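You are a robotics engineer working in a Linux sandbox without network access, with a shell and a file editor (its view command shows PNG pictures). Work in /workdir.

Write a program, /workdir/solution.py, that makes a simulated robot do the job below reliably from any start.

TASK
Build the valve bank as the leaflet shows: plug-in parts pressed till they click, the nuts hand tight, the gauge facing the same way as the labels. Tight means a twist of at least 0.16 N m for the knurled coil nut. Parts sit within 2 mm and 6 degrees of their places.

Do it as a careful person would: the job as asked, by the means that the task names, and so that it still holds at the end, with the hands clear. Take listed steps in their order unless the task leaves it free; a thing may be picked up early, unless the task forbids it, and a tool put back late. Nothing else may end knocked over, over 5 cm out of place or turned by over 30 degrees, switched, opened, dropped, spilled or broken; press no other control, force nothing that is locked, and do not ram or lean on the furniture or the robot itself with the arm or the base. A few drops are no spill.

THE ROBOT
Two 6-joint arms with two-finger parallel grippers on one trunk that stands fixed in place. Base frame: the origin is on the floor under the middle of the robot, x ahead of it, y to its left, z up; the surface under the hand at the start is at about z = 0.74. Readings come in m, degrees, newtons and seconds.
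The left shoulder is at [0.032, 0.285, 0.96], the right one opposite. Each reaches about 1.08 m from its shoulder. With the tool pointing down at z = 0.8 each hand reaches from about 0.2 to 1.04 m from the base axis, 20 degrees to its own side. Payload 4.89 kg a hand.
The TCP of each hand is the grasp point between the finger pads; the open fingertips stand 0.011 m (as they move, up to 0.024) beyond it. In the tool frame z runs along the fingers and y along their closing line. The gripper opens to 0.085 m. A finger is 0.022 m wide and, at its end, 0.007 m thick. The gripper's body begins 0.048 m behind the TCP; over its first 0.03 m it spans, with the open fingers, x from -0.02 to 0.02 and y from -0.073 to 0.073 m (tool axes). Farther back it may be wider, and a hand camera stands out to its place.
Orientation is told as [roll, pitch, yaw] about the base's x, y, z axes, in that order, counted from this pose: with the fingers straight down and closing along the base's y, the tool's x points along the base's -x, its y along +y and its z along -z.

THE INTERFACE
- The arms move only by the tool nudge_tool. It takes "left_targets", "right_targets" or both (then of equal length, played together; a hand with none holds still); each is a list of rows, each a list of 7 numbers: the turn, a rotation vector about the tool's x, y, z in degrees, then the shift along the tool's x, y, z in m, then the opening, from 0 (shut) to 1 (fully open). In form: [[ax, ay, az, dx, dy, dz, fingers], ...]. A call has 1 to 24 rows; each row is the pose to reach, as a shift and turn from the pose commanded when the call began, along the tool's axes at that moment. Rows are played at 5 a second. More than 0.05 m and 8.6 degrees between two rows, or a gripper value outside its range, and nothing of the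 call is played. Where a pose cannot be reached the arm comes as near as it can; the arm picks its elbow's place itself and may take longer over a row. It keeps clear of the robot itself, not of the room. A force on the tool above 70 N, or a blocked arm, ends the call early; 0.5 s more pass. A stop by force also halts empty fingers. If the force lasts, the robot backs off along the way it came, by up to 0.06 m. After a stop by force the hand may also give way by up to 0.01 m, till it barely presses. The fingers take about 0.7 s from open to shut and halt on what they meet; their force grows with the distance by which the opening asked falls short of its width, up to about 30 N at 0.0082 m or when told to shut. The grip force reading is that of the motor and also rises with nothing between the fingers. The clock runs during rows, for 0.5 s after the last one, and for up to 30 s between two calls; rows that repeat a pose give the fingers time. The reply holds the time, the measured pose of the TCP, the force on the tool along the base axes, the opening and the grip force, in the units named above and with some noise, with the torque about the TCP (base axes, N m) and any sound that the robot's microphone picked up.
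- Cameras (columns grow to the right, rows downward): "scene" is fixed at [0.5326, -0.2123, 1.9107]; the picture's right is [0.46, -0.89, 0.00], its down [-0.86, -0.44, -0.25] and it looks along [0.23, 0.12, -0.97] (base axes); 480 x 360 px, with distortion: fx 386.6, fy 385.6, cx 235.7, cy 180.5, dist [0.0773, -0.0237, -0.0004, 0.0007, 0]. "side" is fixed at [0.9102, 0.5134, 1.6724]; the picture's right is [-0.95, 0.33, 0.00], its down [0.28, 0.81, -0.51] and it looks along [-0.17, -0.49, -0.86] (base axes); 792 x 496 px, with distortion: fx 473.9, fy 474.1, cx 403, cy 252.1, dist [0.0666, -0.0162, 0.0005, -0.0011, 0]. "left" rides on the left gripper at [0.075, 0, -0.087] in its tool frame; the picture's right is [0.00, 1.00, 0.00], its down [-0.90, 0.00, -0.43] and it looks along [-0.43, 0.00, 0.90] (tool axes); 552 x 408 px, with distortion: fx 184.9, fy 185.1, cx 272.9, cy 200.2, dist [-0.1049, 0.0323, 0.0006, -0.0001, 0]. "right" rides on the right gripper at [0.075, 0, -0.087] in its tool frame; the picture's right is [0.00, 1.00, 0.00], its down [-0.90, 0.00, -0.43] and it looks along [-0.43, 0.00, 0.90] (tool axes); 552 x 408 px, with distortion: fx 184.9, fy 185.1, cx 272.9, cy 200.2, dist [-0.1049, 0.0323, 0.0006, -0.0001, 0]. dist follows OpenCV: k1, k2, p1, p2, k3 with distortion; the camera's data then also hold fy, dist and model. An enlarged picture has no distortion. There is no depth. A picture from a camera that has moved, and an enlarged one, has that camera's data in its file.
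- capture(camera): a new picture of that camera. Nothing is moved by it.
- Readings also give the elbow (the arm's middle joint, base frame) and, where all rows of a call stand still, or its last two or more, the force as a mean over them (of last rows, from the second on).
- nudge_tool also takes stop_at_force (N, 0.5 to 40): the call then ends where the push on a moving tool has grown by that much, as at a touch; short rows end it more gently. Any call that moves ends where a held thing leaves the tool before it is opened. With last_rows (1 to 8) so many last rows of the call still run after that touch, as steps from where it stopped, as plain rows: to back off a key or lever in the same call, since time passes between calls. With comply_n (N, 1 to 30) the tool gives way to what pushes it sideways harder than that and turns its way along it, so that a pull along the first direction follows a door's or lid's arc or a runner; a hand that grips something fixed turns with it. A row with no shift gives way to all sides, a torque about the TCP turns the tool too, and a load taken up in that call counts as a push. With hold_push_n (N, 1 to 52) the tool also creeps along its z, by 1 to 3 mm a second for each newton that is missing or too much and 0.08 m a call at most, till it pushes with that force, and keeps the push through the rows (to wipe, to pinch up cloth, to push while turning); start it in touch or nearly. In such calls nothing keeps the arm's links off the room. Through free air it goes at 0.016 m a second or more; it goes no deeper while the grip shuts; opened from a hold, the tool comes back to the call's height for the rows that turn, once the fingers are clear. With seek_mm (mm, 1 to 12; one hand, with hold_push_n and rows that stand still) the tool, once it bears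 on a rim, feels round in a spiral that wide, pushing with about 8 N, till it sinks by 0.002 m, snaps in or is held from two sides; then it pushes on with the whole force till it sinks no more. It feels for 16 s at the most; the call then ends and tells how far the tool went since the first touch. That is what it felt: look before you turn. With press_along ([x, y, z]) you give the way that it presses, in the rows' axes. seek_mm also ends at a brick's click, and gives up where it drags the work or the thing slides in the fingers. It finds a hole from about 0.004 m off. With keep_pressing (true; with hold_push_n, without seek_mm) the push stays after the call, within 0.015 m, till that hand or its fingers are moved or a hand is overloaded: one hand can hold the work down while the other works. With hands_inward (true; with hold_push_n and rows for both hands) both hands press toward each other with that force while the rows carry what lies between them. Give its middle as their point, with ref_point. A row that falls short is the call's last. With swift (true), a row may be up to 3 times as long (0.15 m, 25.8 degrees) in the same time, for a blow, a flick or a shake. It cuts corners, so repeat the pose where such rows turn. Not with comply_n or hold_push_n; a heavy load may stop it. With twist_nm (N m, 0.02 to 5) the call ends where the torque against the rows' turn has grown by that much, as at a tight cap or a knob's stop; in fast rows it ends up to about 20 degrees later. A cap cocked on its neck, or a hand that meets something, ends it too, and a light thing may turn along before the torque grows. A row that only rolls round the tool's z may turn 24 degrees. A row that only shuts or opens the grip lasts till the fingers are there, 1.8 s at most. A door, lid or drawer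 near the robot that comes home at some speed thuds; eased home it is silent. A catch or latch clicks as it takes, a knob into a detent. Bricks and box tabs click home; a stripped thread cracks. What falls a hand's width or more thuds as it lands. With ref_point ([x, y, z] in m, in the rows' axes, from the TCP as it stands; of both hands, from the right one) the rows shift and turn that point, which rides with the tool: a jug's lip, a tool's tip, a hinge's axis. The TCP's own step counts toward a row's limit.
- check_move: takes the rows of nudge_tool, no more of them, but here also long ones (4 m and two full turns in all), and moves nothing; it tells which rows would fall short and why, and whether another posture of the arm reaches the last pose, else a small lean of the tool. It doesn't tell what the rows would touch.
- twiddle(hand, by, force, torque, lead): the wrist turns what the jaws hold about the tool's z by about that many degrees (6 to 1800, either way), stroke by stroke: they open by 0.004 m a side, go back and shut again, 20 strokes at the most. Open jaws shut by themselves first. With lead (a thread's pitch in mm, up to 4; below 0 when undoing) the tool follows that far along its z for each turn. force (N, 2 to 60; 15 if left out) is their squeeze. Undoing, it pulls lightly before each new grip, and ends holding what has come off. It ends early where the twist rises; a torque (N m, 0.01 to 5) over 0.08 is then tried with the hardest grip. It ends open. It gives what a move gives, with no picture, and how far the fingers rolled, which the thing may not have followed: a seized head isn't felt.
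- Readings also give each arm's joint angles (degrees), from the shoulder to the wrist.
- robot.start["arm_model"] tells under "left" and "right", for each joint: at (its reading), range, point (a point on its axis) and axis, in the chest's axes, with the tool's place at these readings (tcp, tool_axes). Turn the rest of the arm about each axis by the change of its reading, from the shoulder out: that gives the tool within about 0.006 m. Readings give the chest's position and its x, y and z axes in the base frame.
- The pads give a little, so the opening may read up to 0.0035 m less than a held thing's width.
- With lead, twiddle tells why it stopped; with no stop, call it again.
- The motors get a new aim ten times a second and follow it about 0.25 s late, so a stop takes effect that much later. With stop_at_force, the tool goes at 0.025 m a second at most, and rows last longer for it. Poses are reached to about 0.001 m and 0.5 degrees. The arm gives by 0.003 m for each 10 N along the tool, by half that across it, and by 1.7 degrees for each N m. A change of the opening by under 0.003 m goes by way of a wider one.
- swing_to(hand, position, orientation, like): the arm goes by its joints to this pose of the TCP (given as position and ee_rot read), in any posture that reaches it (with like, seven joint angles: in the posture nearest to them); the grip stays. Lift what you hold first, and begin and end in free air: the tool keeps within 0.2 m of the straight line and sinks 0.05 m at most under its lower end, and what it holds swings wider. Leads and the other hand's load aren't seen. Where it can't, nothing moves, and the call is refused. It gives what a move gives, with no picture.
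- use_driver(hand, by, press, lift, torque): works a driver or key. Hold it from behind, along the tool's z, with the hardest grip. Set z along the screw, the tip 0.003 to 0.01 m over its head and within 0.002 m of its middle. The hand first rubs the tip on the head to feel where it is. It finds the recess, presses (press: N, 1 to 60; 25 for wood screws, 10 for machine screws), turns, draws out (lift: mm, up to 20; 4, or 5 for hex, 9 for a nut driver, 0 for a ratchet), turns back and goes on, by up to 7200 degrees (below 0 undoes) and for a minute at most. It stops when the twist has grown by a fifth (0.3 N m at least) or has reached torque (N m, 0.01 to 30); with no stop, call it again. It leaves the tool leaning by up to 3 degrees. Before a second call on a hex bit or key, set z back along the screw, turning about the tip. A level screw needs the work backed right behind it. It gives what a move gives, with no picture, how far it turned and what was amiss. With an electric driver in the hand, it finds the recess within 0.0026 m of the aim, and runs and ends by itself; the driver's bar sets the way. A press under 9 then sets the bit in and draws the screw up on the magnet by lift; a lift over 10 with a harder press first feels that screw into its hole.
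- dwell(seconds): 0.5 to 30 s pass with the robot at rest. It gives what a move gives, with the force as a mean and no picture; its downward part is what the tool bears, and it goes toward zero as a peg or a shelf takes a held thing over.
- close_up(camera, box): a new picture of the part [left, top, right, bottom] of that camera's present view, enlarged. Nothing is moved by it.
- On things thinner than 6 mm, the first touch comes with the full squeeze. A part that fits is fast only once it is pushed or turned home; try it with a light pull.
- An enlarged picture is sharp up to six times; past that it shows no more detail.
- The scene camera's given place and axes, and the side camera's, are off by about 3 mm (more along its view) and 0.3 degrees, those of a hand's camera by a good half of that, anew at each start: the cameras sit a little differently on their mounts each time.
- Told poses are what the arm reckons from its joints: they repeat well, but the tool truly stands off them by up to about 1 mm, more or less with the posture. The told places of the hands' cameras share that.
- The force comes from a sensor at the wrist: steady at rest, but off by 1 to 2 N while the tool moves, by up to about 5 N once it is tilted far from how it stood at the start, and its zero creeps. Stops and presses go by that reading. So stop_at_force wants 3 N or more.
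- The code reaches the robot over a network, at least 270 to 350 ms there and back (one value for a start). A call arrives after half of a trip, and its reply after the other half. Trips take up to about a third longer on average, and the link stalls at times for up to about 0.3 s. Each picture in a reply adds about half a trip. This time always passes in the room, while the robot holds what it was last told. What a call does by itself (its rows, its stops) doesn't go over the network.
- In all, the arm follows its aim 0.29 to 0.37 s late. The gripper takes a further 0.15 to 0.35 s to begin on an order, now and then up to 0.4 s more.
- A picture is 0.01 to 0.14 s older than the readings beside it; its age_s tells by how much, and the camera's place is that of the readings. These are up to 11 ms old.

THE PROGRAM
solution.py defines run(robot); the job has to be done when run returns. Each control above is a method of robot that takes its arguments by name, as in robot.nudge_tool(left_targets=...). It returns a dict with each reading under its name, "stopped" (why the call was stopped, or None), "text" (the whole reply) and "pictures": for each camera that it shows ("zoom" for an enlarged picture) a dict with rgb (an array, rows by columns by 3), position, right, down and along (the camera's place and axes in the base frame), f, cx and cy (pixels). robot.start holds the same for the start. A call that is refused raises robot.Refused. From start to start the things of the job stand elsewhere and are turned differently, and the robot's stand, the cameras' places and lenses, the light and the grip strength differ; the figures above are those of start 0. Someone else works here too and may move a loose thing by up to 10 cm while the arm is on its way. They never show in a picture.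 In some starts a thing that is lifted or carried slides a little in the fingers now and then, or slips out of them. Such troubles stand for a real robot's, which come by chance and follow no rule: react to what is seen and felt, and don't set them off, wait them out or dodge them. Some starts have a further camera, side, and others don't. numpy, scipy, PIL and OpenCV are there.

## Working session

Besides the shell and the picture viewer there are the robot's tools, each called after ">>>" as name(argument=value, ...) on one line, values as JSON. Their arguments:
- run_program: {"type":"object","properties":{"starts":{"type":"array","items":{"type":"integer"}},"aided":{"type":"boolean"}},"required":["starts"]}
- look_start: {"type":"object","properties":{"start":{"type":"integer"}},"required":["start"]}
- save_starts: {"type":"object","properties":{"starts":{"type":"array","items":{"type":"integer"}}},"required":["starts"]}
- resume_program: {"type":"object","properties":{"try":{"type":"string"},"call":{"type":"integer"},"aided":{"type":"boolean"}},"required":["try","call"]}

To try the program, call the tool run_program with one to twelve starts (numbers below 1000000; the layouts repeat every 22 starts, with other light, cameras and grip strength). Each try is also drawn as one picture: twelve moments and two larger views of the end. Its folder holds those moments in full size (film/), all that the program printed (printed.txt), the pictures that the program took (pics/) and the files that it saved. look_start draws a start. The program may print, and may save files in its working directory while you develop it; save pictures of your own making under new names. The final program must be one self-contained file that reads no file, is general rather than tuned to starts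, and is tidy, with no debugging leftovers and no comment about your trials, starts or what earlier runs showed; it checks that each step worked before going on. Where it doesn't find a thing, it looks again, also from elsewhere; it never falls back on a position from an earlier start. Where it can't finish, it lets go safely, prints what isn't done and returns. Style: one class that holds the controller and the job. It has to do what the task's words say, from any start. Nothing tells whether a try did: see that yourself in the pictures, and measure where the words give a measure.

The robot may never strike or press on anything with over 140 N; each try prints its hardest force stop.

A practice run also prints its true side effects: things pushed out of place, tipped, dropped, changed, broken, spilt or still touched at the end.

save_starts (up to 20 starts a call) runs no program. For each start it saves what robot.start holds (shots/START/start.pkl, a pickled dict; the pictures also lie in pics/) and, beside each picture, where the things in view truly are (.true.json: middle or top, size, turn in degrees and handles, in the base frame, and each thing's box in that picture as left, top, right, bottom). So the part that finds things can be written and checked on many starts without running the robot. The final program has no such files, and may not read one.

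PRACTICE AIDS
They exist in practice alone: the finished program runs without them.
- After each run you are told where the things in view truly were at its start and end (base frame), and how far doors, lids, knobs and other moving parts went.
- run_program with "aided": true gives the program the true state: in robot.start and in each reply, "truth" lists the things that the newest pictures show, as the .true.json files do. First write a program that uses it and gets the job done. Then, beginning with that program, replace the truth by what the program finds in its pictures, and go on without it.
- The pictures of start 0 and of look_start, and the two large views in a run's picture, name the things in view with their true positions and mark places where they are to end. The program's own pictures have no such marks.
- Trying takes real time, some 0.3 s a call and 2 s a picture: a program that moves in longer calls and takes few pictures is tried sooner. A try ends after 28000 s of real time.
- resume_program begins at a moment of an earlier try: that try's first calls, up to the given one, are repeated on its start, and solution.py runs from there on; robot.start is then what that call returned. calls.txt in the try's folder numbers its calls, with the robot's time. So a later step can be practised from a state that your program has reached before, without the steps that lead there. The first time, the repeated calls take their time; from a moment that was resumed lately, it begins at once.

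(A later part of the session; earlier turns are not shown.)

```bash
cd /workdir; cat src/f_plan.py
```

```text
# ---------------------------------------------------------------- keeping clear of things

Trouble = RuntimeError
MAP_CORNER, MAP_SIZE = np.array([0.4, -1.0]), np.array([1000, 1750])
FITS = [Record(room=9, slack=6 * MM, cost=0), Record(room=5, slack=5 * MM, cost=0.15),
        Record(room=3, slack=3.5 * MM, cost=0.45), Record(room=1, slack=2 * MM, cost=1.3)]
TRAVEL_ROOM, ARM_RADIUS = 15, 45
GATE, HOVER = 0.02, 0.045
ROW_SHIFT, ROW_TURN = 0.04, 8


def cells(points):
    return np.clip(np.round((points[..., :2] - MAP_CORNER) / MM).astype(int), 0, MAP_SIZE - 1)


def height_maps(things):
    """For each margin in mm, the height in each 1 mm cell of the (shape, pose) things widened by that margin."""
    heights = np.full(MAP_SIZE, TABLE, np.float32)
    for form, pose in things:
        extra = 8 * MM if form is LEAFLET else 0
        for corners, planes in zip(form.corners, form.planes):
            corners, planes = carry(pose, corners), planes @ inverse(pose)
            low, high = cells(corners.min(0) - extra), cells(corners.max(0) + extra) + 1
            places = np.mgrid[low[0]:high[0], low[1]:high[1]].transpose(1, 2, 0) * MM + MAP_CORNER
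            rise = np.where(np.abs(planes[:, 2]) < 1e-4, 1e-4, planes[:, 2])
            levels = (extra - places @ planes[:, :2].T - planes[:, 3]) / rise
            top, window = levels[..., rise > 0].min(-1), heights[low[0]:high[0], low[1]:high[1]]
            np.maximum(window, top, out=window, where=top >= levels[..., rise < 0].max(-1))
    maps, reached = {0: heights}, 0
    for room in sorted([tier.room for tier in FITS] + [TRAVEL_ROOM, ARM_RADIUS]):
        outline = cv2.MORPH_RECT if room == ARM_RADIUS else cv2.MORPH_ELLIPSE
        maps[room] = cv2.dilate(maps[reached], cv2.getStructuringElement(outline, (2 * (room - reached) + 1,) * 2))
        reached = room
    return maps


def height_over(heights, points):
    return points[..., 2] - heights[tuple(np.moveaxis(cells(points), -1, 0))]


@lru_cache(maxsize=None)
def gripper_points(gap_mm):
    form = gripper(gap_mm)
    return np.vstack([form.hull, form.points[::2], form.skin])


def arm_clear(maps, hand, pose):
    arm = posture(hand, pose)
    forearm_end = arm.knuckle + WRIST_ASIDE * arm.outer
    links = [(arm.wrist + 0.04 * pose[:3, 2], arm.wrist - 0.03 * pose[:3, 2]),
             (arm.wrist, arm.knuckle - 0.03 * arm.outward), (arm.knuckle, forearm_end + 0.03 * arm.outer),
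             (forearm_end, arm.elbow)]
    points = np.vstack([np.linspace(a, b, 8) for a, b in links])
    return height_over(maps[ARM_RADIUS], points).min() > (ARM_RADIUS + 10) * MM


def hand_clear(maps, pose, gap, room):
    """Whether the gripper has that much room beside it, and beneath all but its fingers."""
    points = gripper_points(round(gap / MM))
    beneath = np.where(points[:, 2] > tip_reach(gap) - 0.03, 0, room * MM)
    return (height_over(maps[room], carry(pose, points)) > beneath).all()


def gate(pose):
    """The tool's pose once it has left this one by the steepest way up that runs along the finger pads."""
    return moved(pose, GATE * unit(Z - pose[2, 1] * pose[:3, 1]))


def hover(pose):
    return moved(gate(pose), (HOVER - GATE) * Z)


def best_fit(maps, hand, poses, width):
    """The roomiest of the FITS with which the fingers can open at all these tool poses and leave the first."""
    poses = [*poses, gate(poses[0])]
    if all(arm_clear(maps, hand, pose) for pose in poses):
        for tier in FITS:
            if all(hand_clear(maps, pose, gap, tier.room) for pose in poses for gap in (width + 2 * tier.slack, width)):
                return tier
    return None


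def easiest(maps, options, width):
    """Of several lists of tool poses, the one that a hand can best take: that hand, the poses, the fingers' slack."""
    def strain(option):
        arm = posture(option[0], np.array(option[1]))
        return angle_of(-option[1][0][2, 2]) / 20 + np.mean(np.maximum(1 - arm.bend / 25, 0) + np.abs(arm.roll) / 900)

    for hand, poses in sorted(product(SIDES, options), key=strain):
        if reachable(hand, np.array([*poses, hover(poses[0])])).all():
            if tier := best_fit(maps, hand, poses[::3] + poses[-1:], width):
                return hand, poses, tier.slack
    raise Trouble("no hand has room there")


def widest_stroke(maps, seat):
    """The hand, the tool poses and the fingers' slack for the best stroke that turns a nut at this seat."""
    for span in (176, 128, 88, 48):
        strokes = [[seat @ turn(Z, middle + span / 2 - angle) @ grip.pose for angle in range(0, span + 1, ROW_TURN)]
                   for grip in nut_grips([Y], LEANS[:5]) for middle in range(-60, 61, 15)]
        with suppress(Trouble):
            return easiest(maps, strokes, NUT_WIDTH)
    raise Trouble("no hand has room to turn the nut")


def straight(a, b, step=ROW_SHIFT, degrees=ROW_TURN):
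    """The poses after a on the straight way to b."""
    count = int(max(length((b - a)[:3, 3]) / step, length(rotation_between(a, b)) / degrees)) + 1
    return [blend(a, b, share) for share in np.arange(1, count + 1) / count]


def glide(hand, a, b):
    """Like straight, but the way round that the arm's last joint allows."""
    rolls = posture(hand, np.array([a, b])).roll

    def poses(count):
        return [with_roll(hand, frame(Y, (a + (b - a) * share)[:3, 2], (a + (b - a) * share)[:3, 3]),
                          np.interp(share, (0, 1), rolls)) for share in np.linspace(0, 1, count + 1)]

    rough = poses(8)
    turning = max(length(rotation_between(*pair)) for pair in zip(rough, rough[1:])) * 8
    return poses(int(max(length((b - a)[:3, 3]) / ROW_SHIFT, turning / ROW_TURN) * 1.05) + 1)[1:]


def route(maps, hand, start, goal, gap, load=np.zeros((0, 3))):
    """A free way for the tool: up, across over all loose things and down. load holds points of what it carries."""
    points = np.vstack([gripper_points(round(gap / MM)), load])
    lowest = TABLE + (0.08 if length((goal - start)[:2, 3]) > 0.03 else 0)

    def via(end, level, inward):
        return moved(end, Z * max(level - carry(end, points)[:, 2].min(), 0) - inward * posture(hand, end).ahead)

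    def free(poses, room, beneath):
        return reachable(hand, np.array(poses), 7).all() and all(
            height_over(maps[room], carry(pose, points)).min() > beneath and arm_clear(maps, hand, pose)
            for pose in poses)

    @lru_cache(maxsize=None)
    def leaves(number, level, inward):
        end = (start, goal)[number]
        above = via(end, level, inward)
        return free([above], TRAVEL_ROOM, 0.01) and (not inward or free(straight(end, above, 5 * MM), 3, 0))

    pulls = (0, 0.02, 0.05, 0.1, 0.2)
    for level, first, second in sorted(product(lowest + np.arange(0, 0.25, 0.015), pulls, pulls), key=sum):
        if leaves(0, level, first) and leaves(1, level, second):
            a, b = via(start, level, first), via(goal, level, second)
            across = glide(hand, a, b)
            if free(across + [blend(p, q, 0.5) for p, q in zip([a] + across, across)], TRAVEL_ROOM, 0.01):
                return [*straight(start, a), a, *across, b, *straight(b, goal)]
    return None


# ---------------------------------------------------------------- planning a part's way to its place

def margins(mask):
    """How far each cell of a map lies within the mask."""
    return cv2.distanceTransform(np.uint8(mask), cv2.DIST_L2, 3) * MM


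def free_places(maps, area):
    """A few places within the area's corners with room to set a part down, those that both arms reach first."""
    inside = cv2.fillConvexPoly(np.zeros(MAP_SIZE, np.uint8), cv2.convexHull(cells(area)[:, ::-1].astype(np.int32)), 1)
    room, inland = margins(maps[0] < TABLE + MM)[::10, ::10], margins(inside)[::10, ::10]
    places = np.indices(room.shape).transpose(1, 2, 0) * 0.01 + MAP_CORNER
    left, right = (np.maximum(length(places - SHOULDER[:2] * [1, side]) - 0.85, 0) for side in SIDES.values())
    merit = np.minimum(room, 0.08) + np.minimum(inland, 0.05) - right - left / 2
    merit[(room < 0.045) | (inland == 0)] = -np.inf
    chosen = []
    while len(chosen) < 5 and np.isfinite(merit.max()):
        chosen.append(places[np.unravel_index(merit.argmax(), merit.shape)])
        merit[length(places - chosen[-1]) < 0.08] = -np.inf
    return [np.array([*place, TABLE]) for place in chosen]


def stop_at(pose, cost=0, seat=False, tumbled=False):
    """A pose in which a part is taken or let go."""
    return Record(pose=pose, cost=cost, seat=seat, tumbled=tumbled)


def stopovers(part, places, hole=None):
    """The poses in which a part may be set down on its way: on a steady side, else as it lies now.

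    The gauge may also stand loosely in its hole.
    """
    shunned = {"gasket": [1], "coil": [0], "nut": [0, 0.5] if part.one_way else [0], "silencer": [1, 0.5],
               "coupling": [1, 0.5, 1], "gauge": [0]}
    rests = [(*rest, cost, False) for rest, cost in zip(KINDS[part.kind].rests, shunned.get(part.kind, [0, 0.3, 0.3]))]
    if all(part.pose[2, :3] @ down > -0.99 for down, *_ in rests):
        rests.append((-part.pose[2, :3], 360, 1.5, True))
    stops = [stop_at(resting(SHAPES[part.kind], down, place, yaw), cost + 0.03 * number, tumbled=tumbled)
             for down, period, cost, tumbled in rests for number, place in enumerate(places)
             for yaw in range(0, period, 20)]
    if part.kind == "gauge" and hole is not None:
        stops += [stop_at(hole @ shift(z=5 * MM) @ turn(Z, yaw), 0.6, tumbled=True) for yaw in range(15, 360, 15)]
    return stops


def seatings(kind, seat):
    """The poses in which a part may be let go at its seat."""
    lift = {"gasket": 2 * MM, "nut": 8 * MM}.get(kind, 0)
    return [stop_at(seat @ shift(z=lift) @ turn(Z, yaw), seat=True) for yaw in range(0, 360, KINDS[kind].symmetry)]


def flipped(kind, pose):
    return pose @ shift(*SHAPES[kind].middle) @ turn(X, 180) @ shift(*-SHAPES[kind].middle)


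def likenesses(part):
    """The poses that the part could equally be said to have. A round one gets a grip that closes on a level."""
    poses = [part.pose] + [flipped(part.kind, part.pose)] * (KINDS[part.kind].reversible and not part.one_way)
    if abs(part.pose[2, 2]) < 0.99 and KINDS[part.kind].symmetry < 90:
        poses = [pose @ turn(Z, wrap(np.degrees(np.arctan2(pose[2, 1], pose[2, 0])), 15)) for pose in poses]
    return poses


def stands_at(part, seat):
    """The pose that a loose part has when pressed home, if it stands where it begins to go onto this seat."""
    kind = KINDS[part.kind]
    for pose in likenesses(part):
        local = inverse(seat) @ pose
        yaw = wrap(heading(local[:3, 0]), kind.symmetry)
        if (length(local[:2, 3]) < 3 * MM and abs(local[2, 3]) < kind.entry + 2.5 * MM and local[2, 2] > 0.96
                and (kind.symmetry < 90 or abs(yaw) < 4)):
            return seat @ turn(Z, yaw * (kind.symmetry < 90))
    return None


def stroke(kind, stop):
    """The poses that the part takes in the fingers at this stop: a nut is given its first turn on the stem."""
    return [stop.pose @ turn(Z, -angle) for angle in ((0, 30, 60, 90) if stop.seat and kind == "nut" else (0,))]


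def grip_costs(maps, kind, choices, stop, hand, tool, failures):
    """How much each grip is to be shunned at a stop, if the fingertips have room there at all."""
    tools = np.array(stroke(kind, stop))[:, None] @ choices.poses
    tips = choices.tips @ stop.pose[:3, :3].T + stop.pose[:3, 3]
    tilt, slope = angle_of(-tools[0, :, 2, 2]), np.abs(tools[0, :, 2, 1]) * (not stop.seat)
    index = np.flatnonzero((tilt < 58) & (slope < 0.66) & (height_over(maps[1], tips).min(1) > 0))
    tools, tilt, slope = tools[:, index], tilt[index], slope[index]
    both = np.concatenate([tools, shift(z=HOVER + stop.seat * KINDS[kind].entry / 2) @ tools[:1]])
    arm, turns, places = posture(hand, both), tools[0, :, :3, :3], tools[0, :, :3, 3]
    costs = stop.cost + choices.costs[index] / 2 + (tilt / 45) ** 2 * (1 if stop.seat else 0.5)
    costs += np.maximum(1 - arm.bend.min(0) / 32, 0) + 0.1 * (arm.roll[0] / 90) ** 2 + 0.2 * (arm.lean[0] / 45) ** 2
    costs += (slope > 0.22) * (0.3 + 2 * slope)
    if tool is not None:
        costs += 0.001 * angle_of(turns[:, :, 1] @ tool[:3, 1]) + 0.1 * (length(places - tool[:3, 3]) > 0.08)
    for pose in (pose for other, pose in failures if other == hand):
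        alike = (turns * pose[:3, :3]).sum((1, 2)) > 1 + 2 * np.cos(np.radians(18))
        costs += 0.35 * alike * (length((places - pose[:3, 3])[:, :2]) < 0.04)
    everywhere = np.full(len(choices.poses), np.inf, np.float32)
    everywhere[index] = np.where(reachable(hand, both).all(0), costs, np.inf)
    return everywhere


@lru_cache(maxsize=None)
def grip_choices(kind, spare):
    """The grips for a kind of part, with their poses, costs and fingertip corners as arrays."""
    ways = [*KINDS[kind].grips, *(spare_grips(kind) if spare else ())]
    tips = [carry(grip.pose, box((-0.011, 0.011), np.outer((-1, 1), grip.width / 2 + np.array([2, 9]) * MM).ravel(),
                                 [tip_reach(grip.width + 4 * MM)])) for grip in ways]
    return Record(grips=ways, poses=np.array([grip.pose for grip in ways]), tips=np.array(tips),
                  costs=np.array([grip.cost for grip in ways]))


def cheapest_moves(costs, starts, goals):
    """The cheapest way from one of the first so many stops to one of the last so many, in up to four moves.

    costs tells for each stop what each hold costs there. Returns the way's cost and its (stop, hold, stop) moves.
    """
    reached, layers = np.where(np.arange(len(costs)) < starts, 0, np.inf).astype(np.float32), []
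    while len(layers) < 4 and min((total for _, _, total in layers), default=np.inf) > reached.min() + 1:
        holding = reached[:, None] + costs
        arriving = holding.min(0) + costs + 1
        reached = arriving.min(1)
        layers.append((holding, arriving, reached[-goals:].min()))
    last = int(np.argmin([total for _, _, total in layers] or [0]))
    if not layers or np.isinf(layers[last][2]):
        return np.inf, []
    target, moves = len(costs) - goals + layers[last][1][-goals:].min(1).argmin(), []
    for holding, arriving, _ in layers[last::-1]:
        hold = arriving[target].argmin()
        moves.insert(0, (holding[:, hold].argmin(), hold, target))
        target = moves[0][0]
    return layers[last][2], moves


def plan(maps, part, goals, between, tools, failures=(), spare=False):
    """The first move on the best way that brings a part to one of the goals, by way of the stops between if need be.

    Grips are tested in full against the things around only once they lie on the best way. tools holds each hand's
    pose, failures the hands and tool poses with which something has gone wrong.
    """
    starts, form = [stop_at(pose) for pose in likenesses(part)], SHAPES[part.kind]
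    stops, choices, fits = starts + between + goals, grip_choices(part.kind, spare), {}
    holds = list(product(SIDES, choices.grips))
    costs = np.array([np.concatenate([
        grip_costs(maps, part.kind, choices, stop, hand, tools[hand] if number < len(starts) else None, failures)
        for hand in SIDES]) for number, stop in enumerate(stops)])

    def passes(stop, hold):
        if (stop, hold) in fits:
            return True
        hand, grip = holds[hold]
        poses = [pose @ grip.pose for pose in stroke(part.kind, stops[stop])]
        fits[stop, hold] = best_fit(maps, hand, poses, grip.width)
        costs[stop, hold] += fits[stop, hold].cost if fits[stop, hold] else np.inf
        return False

    for _ in range(2000):
        cost, moves = cheapest_moves(costs, len(starts), len(goals))
        if not moves:
            return None
        if not all([passes(stop, hold) for source, hold, target in moves for stop in (source, target)]):
            continue
        source, hold, target = moves[0]
        hand, grip = holds[hold]
        ends = hover(stops[source].pose @ grip.pose), moved(stops[target].pose @ grip.pose, HOVER * Z)
        if route(maps, hand, *ends, grip.width, carry(inverse(grip.pose), form.skin)):
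            return Record(part=part, hand=hand, grip=grip, source=stops[source].pose, target=stops[target], cost=cost,
                          taking=fits[source, hold].slack, leaving=fits[target, hold].slack, moves=len(moves))
        costs[target, hold] = np.inf
    return None


def presses(maps, part):
    """The tool poses with room in which shut fingertips press on a part's top, a little toward the more open side."""
    form = SHAPES[part.kind]
    skin = carry(part.pose, form.skin)
    top = skin[skin[:, 2] > skin[:, 2].max() - 2 * MM]
    room, around, touches = margins(maps[0] < top[:, 2].max()), circle(3 * MM, 0.5 * MM, sides=8), set()
    for aside in (0 * X, X, -X, Y, -Y):
        near = top[length(top - top.mean(0) - form.radius / 2 * aside).argmin()] + around
        touches.add(tuple(max(near, key=lambda point: room[tuple(cells(point))])))
    leaning = [turn(axis, lean) @ shift(*(edge * MM * np.clip(lean / 20, -1, 1) - tip_reach(0) * Z))
               for axis, edge in ((Y, 9 * X), (X, -7 * Y)) for lean in range(-66, 67, 11)]
    poses = [frame(toward(yaw), -Z, touch) @ lean
             for touch, yaw, lean in product(sorted(touches), range(0, 360, 15), leaning)]
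    return [pose for pose in poses
            if hand_clear(maps, pose, 4 * MM, 1) and any(reachable(hand, hover(pose)) for hand in SIDES)]


def plan_drag(things, part, tried):
    """How shut fingertips can draw a part by its top to where it has more room: the hand, the tool poses and the way.

    tried holds the (place, way) of earlier drags, which are not repeated.
    """
    form, maps = SHAPES[part.kind], height_maps(things)
    middle, starts = carry(part.pose, form.middle), presses(maps, part)
    room, hollow = margins(maps[0] < TABLE + MM), margins(maps[0] < middle[2] + 0.012)

    def merit(way):
        cell = tuple(cells(middle + way))
        return min(room[cell], 0.05) + min(hollow[cell], 0.06) - 0.5 * max(middle[0] + way[0], 0.8) - 0.1 * length(way)

    def free(way):
        return all(overlap((form, moved(part.pose, way * share + MM * Z)), other) < 1.5 * MM
                   for share in np.arange(1, 0, -6 * MM / length(way)) for other in things)

    ways = [distance * toward(angle) for distance in (0.015, 0.03, 0.05, 0.07) for angle in range(0, 360, 15)]
    for way in sorted(ways, key=merit, reverse=True):
        if all(length(middle - place) > 0.01 or unit(way) @ unit(other) < 0.8 for place, other in tried) and free(way):
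            steps = np.linspace(0, 1, int(length(way) / (4 * MM)))
            with suppress(Trouble):
                return *easiest(maps, [[moved(pose, way * step) for step in steps] for pose in starts], 0)[:2], way
    return None
```

```bash
cd /workdir; sed -n 1,360p src/g_job.py
```

```text
# ---------------------------------------------------------------- the controller and the job

PARKED = {hand: moved(DOWN, (0.45, 0.58 * side, 1.05)) for hand, side in SIDES.items()}
SURVEY = [(0.72, 0.08), (0.97, 0.08), (0.97, 0.34), (0.72, 0.34), (0.72, -0.44), (0.72, -0.18), (0.97, -0.18),
          (0.97, -0.44), (0.97, -0.66), (0.72, -0.66)]
SECOND_SURVEY = [(x, y) for row, y in enumerate((0.42, 0.2, -0.04, -0.3, -0.54, -0.74))
                 for x in (0.62, 0.84, 1.08)[::(-1) ** row]]
SLANTS = [(0, 0), (28, 0), (0, 25), (-28, 0), (0, -30)]
TIGHT, LEAD = 0.16, 1.5 * MM


class Assembler:
    """Finds the parts with the hand cameras and fits them to the manifold one by one, checking each."""

    def __init__(self, robot):
        self.robot, self.reading, self.hand = robot, robot.start, "right"
        self.gaps, self.free_force = dict.fromkeys(SIDES, FULL_GAP), np.zeros(3)
        self.lenses = {hand: robot.start["pictures"][hand] for hand in SIDES}
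        self.offsets = {hand: (camera_pose(self.lenses[hand]) @ inverse(CAMERA) - self.tool(hand))[:3, 3]
                        for hand in SIDES}
        self.mounts, self.bench = dict.fromkeys(SIDES, CAMERA), {}
        self.manifold, self.fixtures, self.area = None, [], None
        self.loose, self.load, self.fitted = [], None, 0
        self.clicks_due, self.pressed_again, self.suspects, self.failures, self.drags = 0, False, [], [], []

    # -------- moving

    def tool(self, hand=None):
        hand = hand or self.hand
        pose = shift(*self.reading[hand + "_position"])
        pose[:3, :3] = Rotation.from_euler("xyz", self.reading[hand + "_ee_rot"], degrees=True).as_matrix()
        return pose @ DOWN

    def sense(self, name):
        return np.array(self.reading[f"{self.hand}_{name}"])

    def borne(self):
        """The force on the tool beyond what it felt when it last stood in free air."""
        return self.sense("wrist_force") - self.free_force

    def listen(self, reply):
        """Passes a reply on, keeping count of the latches that were heard to take or to come undone."""
        for sound in re.findall("snap|pop", str(reply.get("heard"))):
            self.clicks_due = max(self.clicks_due + (1 if sound == "pop" else -1), 0)
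        return reply

    def nudge(self, rows, **options):
        self.reading = self.listen(self.robot.nudge_tool(**{self.hand + "_targets": rows}, **options))

    def play(self, poses, gaps=None, **options):
        """Takes the tool through the poses. Returns why it was stopped, if it was."""
        gaps = [self.gaps[self.hand]] * len(poses) if gaps is None else gaps
        self.gaps[self.hand] = gaps[-1]
        origins = [self.tool(), *poses]
        for first in range(0, len(poses), 24):
            steps = [inverse(origins[first]) @ pose for pose in poses[first:first + 24]]
            rows = [np.r_[rotation_between(np.eye(4), step), step[:3, 3], np.clip(gap / FULL_GAP, 0, 1)].tolist()
                    for step, gap in zip(steps, gaps[first:])]
            self.nudge(rows, **options)
            if self.reading["stopped"]:
                break
        return self.reading["stopped"]

    def move(self, goal):
        self.play(straight(self.tool(), goal))

    def settle(self, goal, within=0.6 * MM):
        for _ in range(3):
            if length((self.tool() - goal)[:3, 3]) > within or length(rotation_between(self.tool(), goal)) > 0.8:
                before = self.sense("wrist_force")
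                self.move(goal)
                if length(self.sense("wrist_force") - before) > 9:
                    raise Trouble("the hand meets something")

    def lower(self, goal, step, force=5, via=None):
        """Goes to the goal unless something is touched. Returns how far above the goal the tool ended."""
        corners = [self.tool(), goal] if via is None else [self.tool(), via, goal]
        self.play([pose for a, b in zip(corners, corners[1:]) for pose in straight(a, b, step)], stop_at_force=force)
        self.check_grip()
        return (self.tool() - goal)[2, 3]

    def relieve(self, force):
        """Backs off till the tool presses down with about that force at most."""
        if self.borne()[2] > force + 2:
            self.move(moved(self.tool(), Z * 0.35 * MM * (self.borne()[2] - force)))

    def fingers(self, gap):
        self.play([self.tool()], [gap])

    def rise(self):
        start = self.tool()
        self.play(straight(start, gate(start), 0.01) + straight(gate(start), hover(start)))

    def travel(self, goal, gap=None):
        """Goes to the goal by a free way, with the fingers set to the gap if one is given."""
        maps, load = height_maps(self.things()), np.zeros((0, 3))
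        if self.load:
            load = carry(self.load.pose, SHAPES[self.load.kind].skin)
        elif gap is not None and abs(gap - self.gaps[self.hand]) > MM:
            self.fingers(gap)
        for _ in range(3):
            start = self.tool()
            if length((start - goal)[:3, 3]) < 0.012 and length(rotation_between(start, goal)) < 8:
                self.settle(goal, 1.5 * MM)
                self.free_force = self.sense("wrist_force")
                return
            poses = route(maps, self.hand, start, goal, self.sense("finger_gap"), load)
            if poses is None:
                raise Trouble("there is no free way")
            stopped = self.play(poses)
            self.check_grip()
            if stopped:
                raise Trouble(stopped)
        raise Trouble("the arm falls short")

    def use(self, hand):
        if hand != self.hand:
            self.travel(PARKED[self.hand])
            self.hand = hand

    # -------- seeing

    def seat(self, step):
        return self.manifold @ STEPS[step][1]

    def fixed(self, count=None):
        """The (shape, pose) of the fixtures and of the parts of so many steps, by default those that are fitted."""
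        steps = range(self.fitted if count is None else count)
        return self.fixtures + [(SHAPES[STEPS[step][0]], self.seat(step)) for step in steps]

    def things(self, but=None):
        return self.fixed() + things_of(part for part in self.loose if part is not but)

    def on_manifold(self, part):
        middle = carry(inverse(self.manifold) @ part.pose, SHAPES[part.kind].middle)
        return (np.abs(middle[:2]) < MANIFOLD.hull.max(0)[:2]).all()

    def look(self, point, radius):
        """An enlarged picture of what lies within the radius of the point."""
        lens = self.lenses[self.hand]
        size = np.array(np.shape(lens["rgb"])[1::-1])
        local = carry(inverse(self.tool() @ CAMERA), point)
        pixel = cv2.projectPoints(local[None], np.zeros(3), np.zeros(3), np.diag([lens["f"], lens["f"], 1.0]),
                                  np.array(lens["dist"], float))[0].ravel() + (lens["cx"], lens["cy"])
        half = np.clip(radius * lens["f"] * length(local) / local[2] ** 2 / size[1], 1 / 12, 0.49) * size
        pixel = np.clip(pixel, half, size - half)
        window = [int(edge) for edge in (*(pixel - half), *(pixel + half))]
        picture = self.listen(self.robot.close_up(camera=self.hand, box=window))["pictures"]["zoom"]
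        tool = moved(camera_pose(picture) @ inverse(CAMERA), -self.offsets[self.hand])
        view = make_view(picture, tool @ self.mounts[self.hand])
        view.hand, view.tool, view.blockers = self.hand, tool, [(gripper(round(self.sense("finger_gap") / MM)), tool)]
        return view

    def look_at(self, form, pose):
        return self.look(carry(pose, form.middle), 1.2 * form.radius + 0.012)

    def locate(self, view, form, pose, spread, reaches=(22, 15, 10, 6, 4, 3, 2, 2)):
        """Fits a shape to a close view, minding what else is known to stand in the way."""
        held = [(SHAPES[self.load.kind], view.tool @ self.load.pose)] if self.load else []
        return fit(among([view], self.things() + held, form, pose), form, pose, spread, reaches=reaches)

    def overlook(self, place, distance=0.33, slant=(0, 0)):
        """A wide view of the bench around the place, from above or at a slant, or None where no camera gets there."""
        point = np.array([*place[:2], TABLE])
        self.use("left" if point[1] > (-0.1 if self.hand == "left" else 0.05) else "right")
        maps = height_maps(self.things())
        for tilt in range(slant[1], 50, 5):
            pose = turn(X, slant[0]) @ turn(Y, -tilt) @ DOWN
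            pose = moved(pose, point - distance * (pose @ turn(Y, -9))[:3, 2] - (pose @ CAMERA)[:3, 3])
            if reachable(self.hand, pose, 20) and route(maps, self.hand, self.tool(), pose, FULL_GAP):
                self.travel(pose, FULL_GAP)
                return self.look(point, distance / 2)
        return None

    def views_of(self, places, distance=0.33, slants=SLANTS[:1]):
        views = [view for place in places for slant in slants if (view := self.overlook(place, distance, slant))]
        for view in views:
            view.paint = paints(view, self.bench[view.hand])
        return views

    def survey(self):
        """Calibrates the cameras and finds the fixtures and the loose parts."""
        self.use("left")
        views, pads = [], []
        for place in SURVEY:
            views.append(self.overlook(place))
            pads.append(self.look(self.tool()[:3, 3], 0.05))
        for hand in SIDES:
            self.mounts[hand] = true_mount([view for view in pads if view.hand == hand])
            self.bench[hand] = bench_colour([view for view in views if view.hand == hand])
        for view in views:
            view.pose = view.tool @ self.mounts[view.hand]
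            view.eye, view.paint = view.pose[:3, 3], paints(view, self.bench[view.hand])
        if not self.find_fixtures(views):
            views += self.views_of(SECOND_SURVEY)
            if not self.find_fixtures(views):
                raise LookupError("the manifold or the leaflet is nowhere to be seen")
        self.loose = spot(views, self.missing(), self.fixed())
        self.area = np.array([pose[:3, 3] for _, pose in self.things()])
        self.search_widely()

    def find_fixtures(self, views):
        self.manifold = find_fixture(views, MANIFOLD, TABLE + 0.028, TABLE + 0.028, range(-60, 61, 3))
        leaflet = None if self.manifold is None else find_leaflet(views, self.manifold)
        found = [(MANIFOLD, self.manifold), (LEAFLET, leaflet)] + [
            (form, find_fixture(views, form, TABLE, TABLE + level, range(-90, 90, 6)))
            for form, level in ((RACK, 0.012), (HOLDER, 0.018))]
        self.fixtures = [(form, pose) for form, pose in found if pose is not None]
        return leaflet is not None

    def missing(self):
        """The kinds of the parts that are neither fitted nor known to lie somewhere."""
        kinds = Counter(kind for kind, _ in STEPS[self.fitted:])
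        return list((kinds - Counter(part.kind for part in self.loose)).elements())

    def search(self, views):
        """Finds the loose parts in these views afresh."""
        for number, (form, pose) in enumerate(self.fixtures):
            if form is RACK or form is HOLDER:
                self.fixtures[number] = form, follow_fixture(views, form, pose)
        known = self.loose
        self.loose = [part for part in known if not any(length(view.eye - part.pose[:3, 3]) < 0.42
                                                        for view in showing(views, SHAPES[part.kind], part.pose))]
        self.loose += spot(views, self.missing(), self.things(), known)

    def search_widely(self):
        """Looks over the whole bench, and again from elsewhere, while a part is missing."""
        for places, distance in ((SURVEY, 0.33), (SECOND_SURVEY, 0.3)):
            if self.missing():
                self.search(self.views_of(places, distance))

    def take_stock(self):
        """Looks from all sides at the place where something went wrong, and at where the hand had been before."""
        *earlier, last = self.suspects or [self.tool()[:3, 3]]
        earlier = [place for place in earlier[:1] if length((place - last)[:2]) > 0.08]
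        self.search(self.views_of([last], 0.29, SLANTS) + self.views_of(earlier))
        self.search_widely()

    # -------- taking and setting down

    def check_grip(self):
        width = self.load.grip.width if self.load else 0
        if self.sense("finger_gap") < min(width - 6 * MM, 0.6 * width + 2 * MM):
            kind, self.load = self.load.kind, None
            self.suspects.append(self.tool()[:3, 3])
            raise Trouble(f"the {kind} has slipped out of the fingers")

    def examine(self, part):
        """Measures the part from close by. Returns its pose, or raises Trouble if it isn't there."""
        form, starts = SHAPES[part.kind], [part.pose]
        view = self.look_at(form, part.pose)
        if KINDS[part.kind].symmetry == 60 and part.pose[2, 2] > 0.9 and not part.examined:
            starts = [part.pose @ turn(Z, yaw) for yaw in range(-30, 30, 10)]
        spread = (3, 3, 2, 4, 4, 5) if part.tumbled else (4, 4, 1, 0, 0, 5)
        pose, share = best_of(self.locate(view, form, start, spread) for start in starts)
        if share < 0.45 or share < 0.7 and length((pose - part.pose)[:3, 3]) > 3 * MM:
            raise Trouble(f"the {part.kind} isn't where it was")
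        if part.kind == "blanking block" and not part.examined and shows_other_face(view, pose):
            pose = flipped(part.kind, pose)
        part.examined = True
        return pose

    def take(self, move):
        """Picks up the part of a move. Returns False if it lies otherwise than planned for."""
        part, grip = move.part, move.grip
        part.pose, self.suspects = move.source, [move.source[:3, 3]]
        self.use(move.hand)
        self.travel(hover(part.pose @ grip.pose), grip.width + 2 * move.taking)
        planned, part.pose = part.pose, self.examine(part)
        if length((part.pose - planned)[:3, 3]) > 3 * MM or length(rotation_between(planned, part.pose)) > 4:
            before, now = (carry(pose, SHAPES[part.kind].hull)[:, 2].min() for pose in (planned, part.pose))
            part.pose = moved(part.pose, Z * (before - now) * (abs(before - now) < 2.5 * MM))
            return False
        goal = part.pose @ shift(z=-grip.sink) @ grip.pose
        self.settle(hover(goal), 1.5 * MM)
        if self.lower(goal, 5 * MM, 6, gate(goal)) > 2.5 * MM + grip.sink:
            raise Trouble(f"the fingers touch something on the way to the {part.kind}")
        if self.reading["stopped"]:
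            self.relieve(-1)
        else:
            self.settle(goal, 0.9 * MM)
        planned, part.pose = part.pose, self.examine(part)
        if length(np.cross(((part.pose - planned) @ grip.centre)[:3, 3], goal[:3, 1])) > 3.5 * MM:
            raise Trouble(f"the {part.kind} has moved between the fingers")
        self.fingers(0)
        if not -4.5 * MM < self.sense("finger_gap") - grip.width < 2.5 * MM:
            raise Trouble(f"the fingers haven't closed on the {part.kind} as they should")
        pose = squared(inverse(self.tool()) @ part.pose, grip)
        self.loose = [other for other in self.loose if other is not part]
        lay_well = abs(part.pose[2, 2]) > 0.9 and not part.tumbled and not self.on_manifold(part)
        self.load = Record(kind=part.kind, grip=grip, pose=pose, shown=pose, share=0.7, taken_at=self.tool(),
                           homes=[part.pose] if lay_well else [])
        self.load.shown, self.load.share = self.follow_slip(0 if part.tumbled else 0.014)
        self.rise()
        self.check_grip()
        return True

    def follow_slip(self, least=0.004):
        """Compares how the part shows in the fingers with how it did, and allows for a slip of over so many radians.

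        Returns its pose in the tool frame as it shows now, and how well it shows.
        """
        load, form = self.load, SHAPES[self.load.kind]
        view = self.look_at(form, self.tool() @ load.pose)

        def seen(guess):
            pose, found = fit([view], form, view.tool @ guess, (1.5, 0.3, 1.5, 0.3, 3, 0.3), view.tool,
                              (16, 11, 8, 6, 4, 3, 2, 2))
            return inverse(view.tool) @ pose, found

        shown, share = seen(load.shown)
        if share < 0.8 * load.share:
            pivot = carry(load.pose, load.grip.centre[:3, 3])
            guesses = [moved(turned(load.shown, Y * angle, pivot), (x * MM, 0, z * MM))
                       for angle, x, z in product((-12, 0, 12), (-4, 0, 4), (-3, 0, 3, 6))]
            shown, share = best_of(map(seen, [shown] + guesses))
        if share < 0.6 * load.share:
            load.homes = []
            raise Trouble(f"the {load.kind} has slipped far in the fingers")
        now, first = (unit(carry(view.tool @ pose, form.hull) - view.eye) for pose in (shown, load.shown))
        if length(now - first).mean() > least:
            load.pose, load.shown = shown @ inverse(load.shown) @ load.pose, shown
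        return shown, share

    def has_room(self, maps, tool):
        return reachable(self.hand, tool, 7) and hand_clear(maps, tool, self.load.grip.width, 1)

    def bring(self, pose, height):
        """Brings the held part to that height above the pose, allowing for any slip on the way."""
        self.travel(moved(pose @ inverse(self.load.pose), height * Z))
        self.follow_slip()
        if not self.has_room(height_maps(self.things()), moved(pose @ inverse(self.load.pose), 2 * MM * Z)):
            raise Trouble(f"the {self.load.kind} has slipped so that the hand has no room")

    def held_fast(self):
        """Whether the held part resists a light pull."""
        before = min(self.borne()[2], 0)
        for _ in range(4):
            self.move(moved(self.tool(), 1.5 * MM * Z))
            self.check_grip()
            if self.borne()[2] < before - 3:
                self.move(moved(self.tool(), -2.5 * MM * Z))
                return True
        return False

    def let_go(self, slack):
        self.relieve(4)
        gap, self.load = self.load.grip.width + 2 * slack, None
        self.fingers(gap)
        self.rise()

    def set_down(self, move):
        part = loose_part(self.load.kind, move.target.pose, move.target.tumbled, one_way=move.part.one_way)
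        self.suspects.append(part.pose[:3, 3])
        if self.on_manifold(part):
            self.enter(len(STEPS) - 1, move)
        else:
            self.bring(part.pose, HOVER)
```

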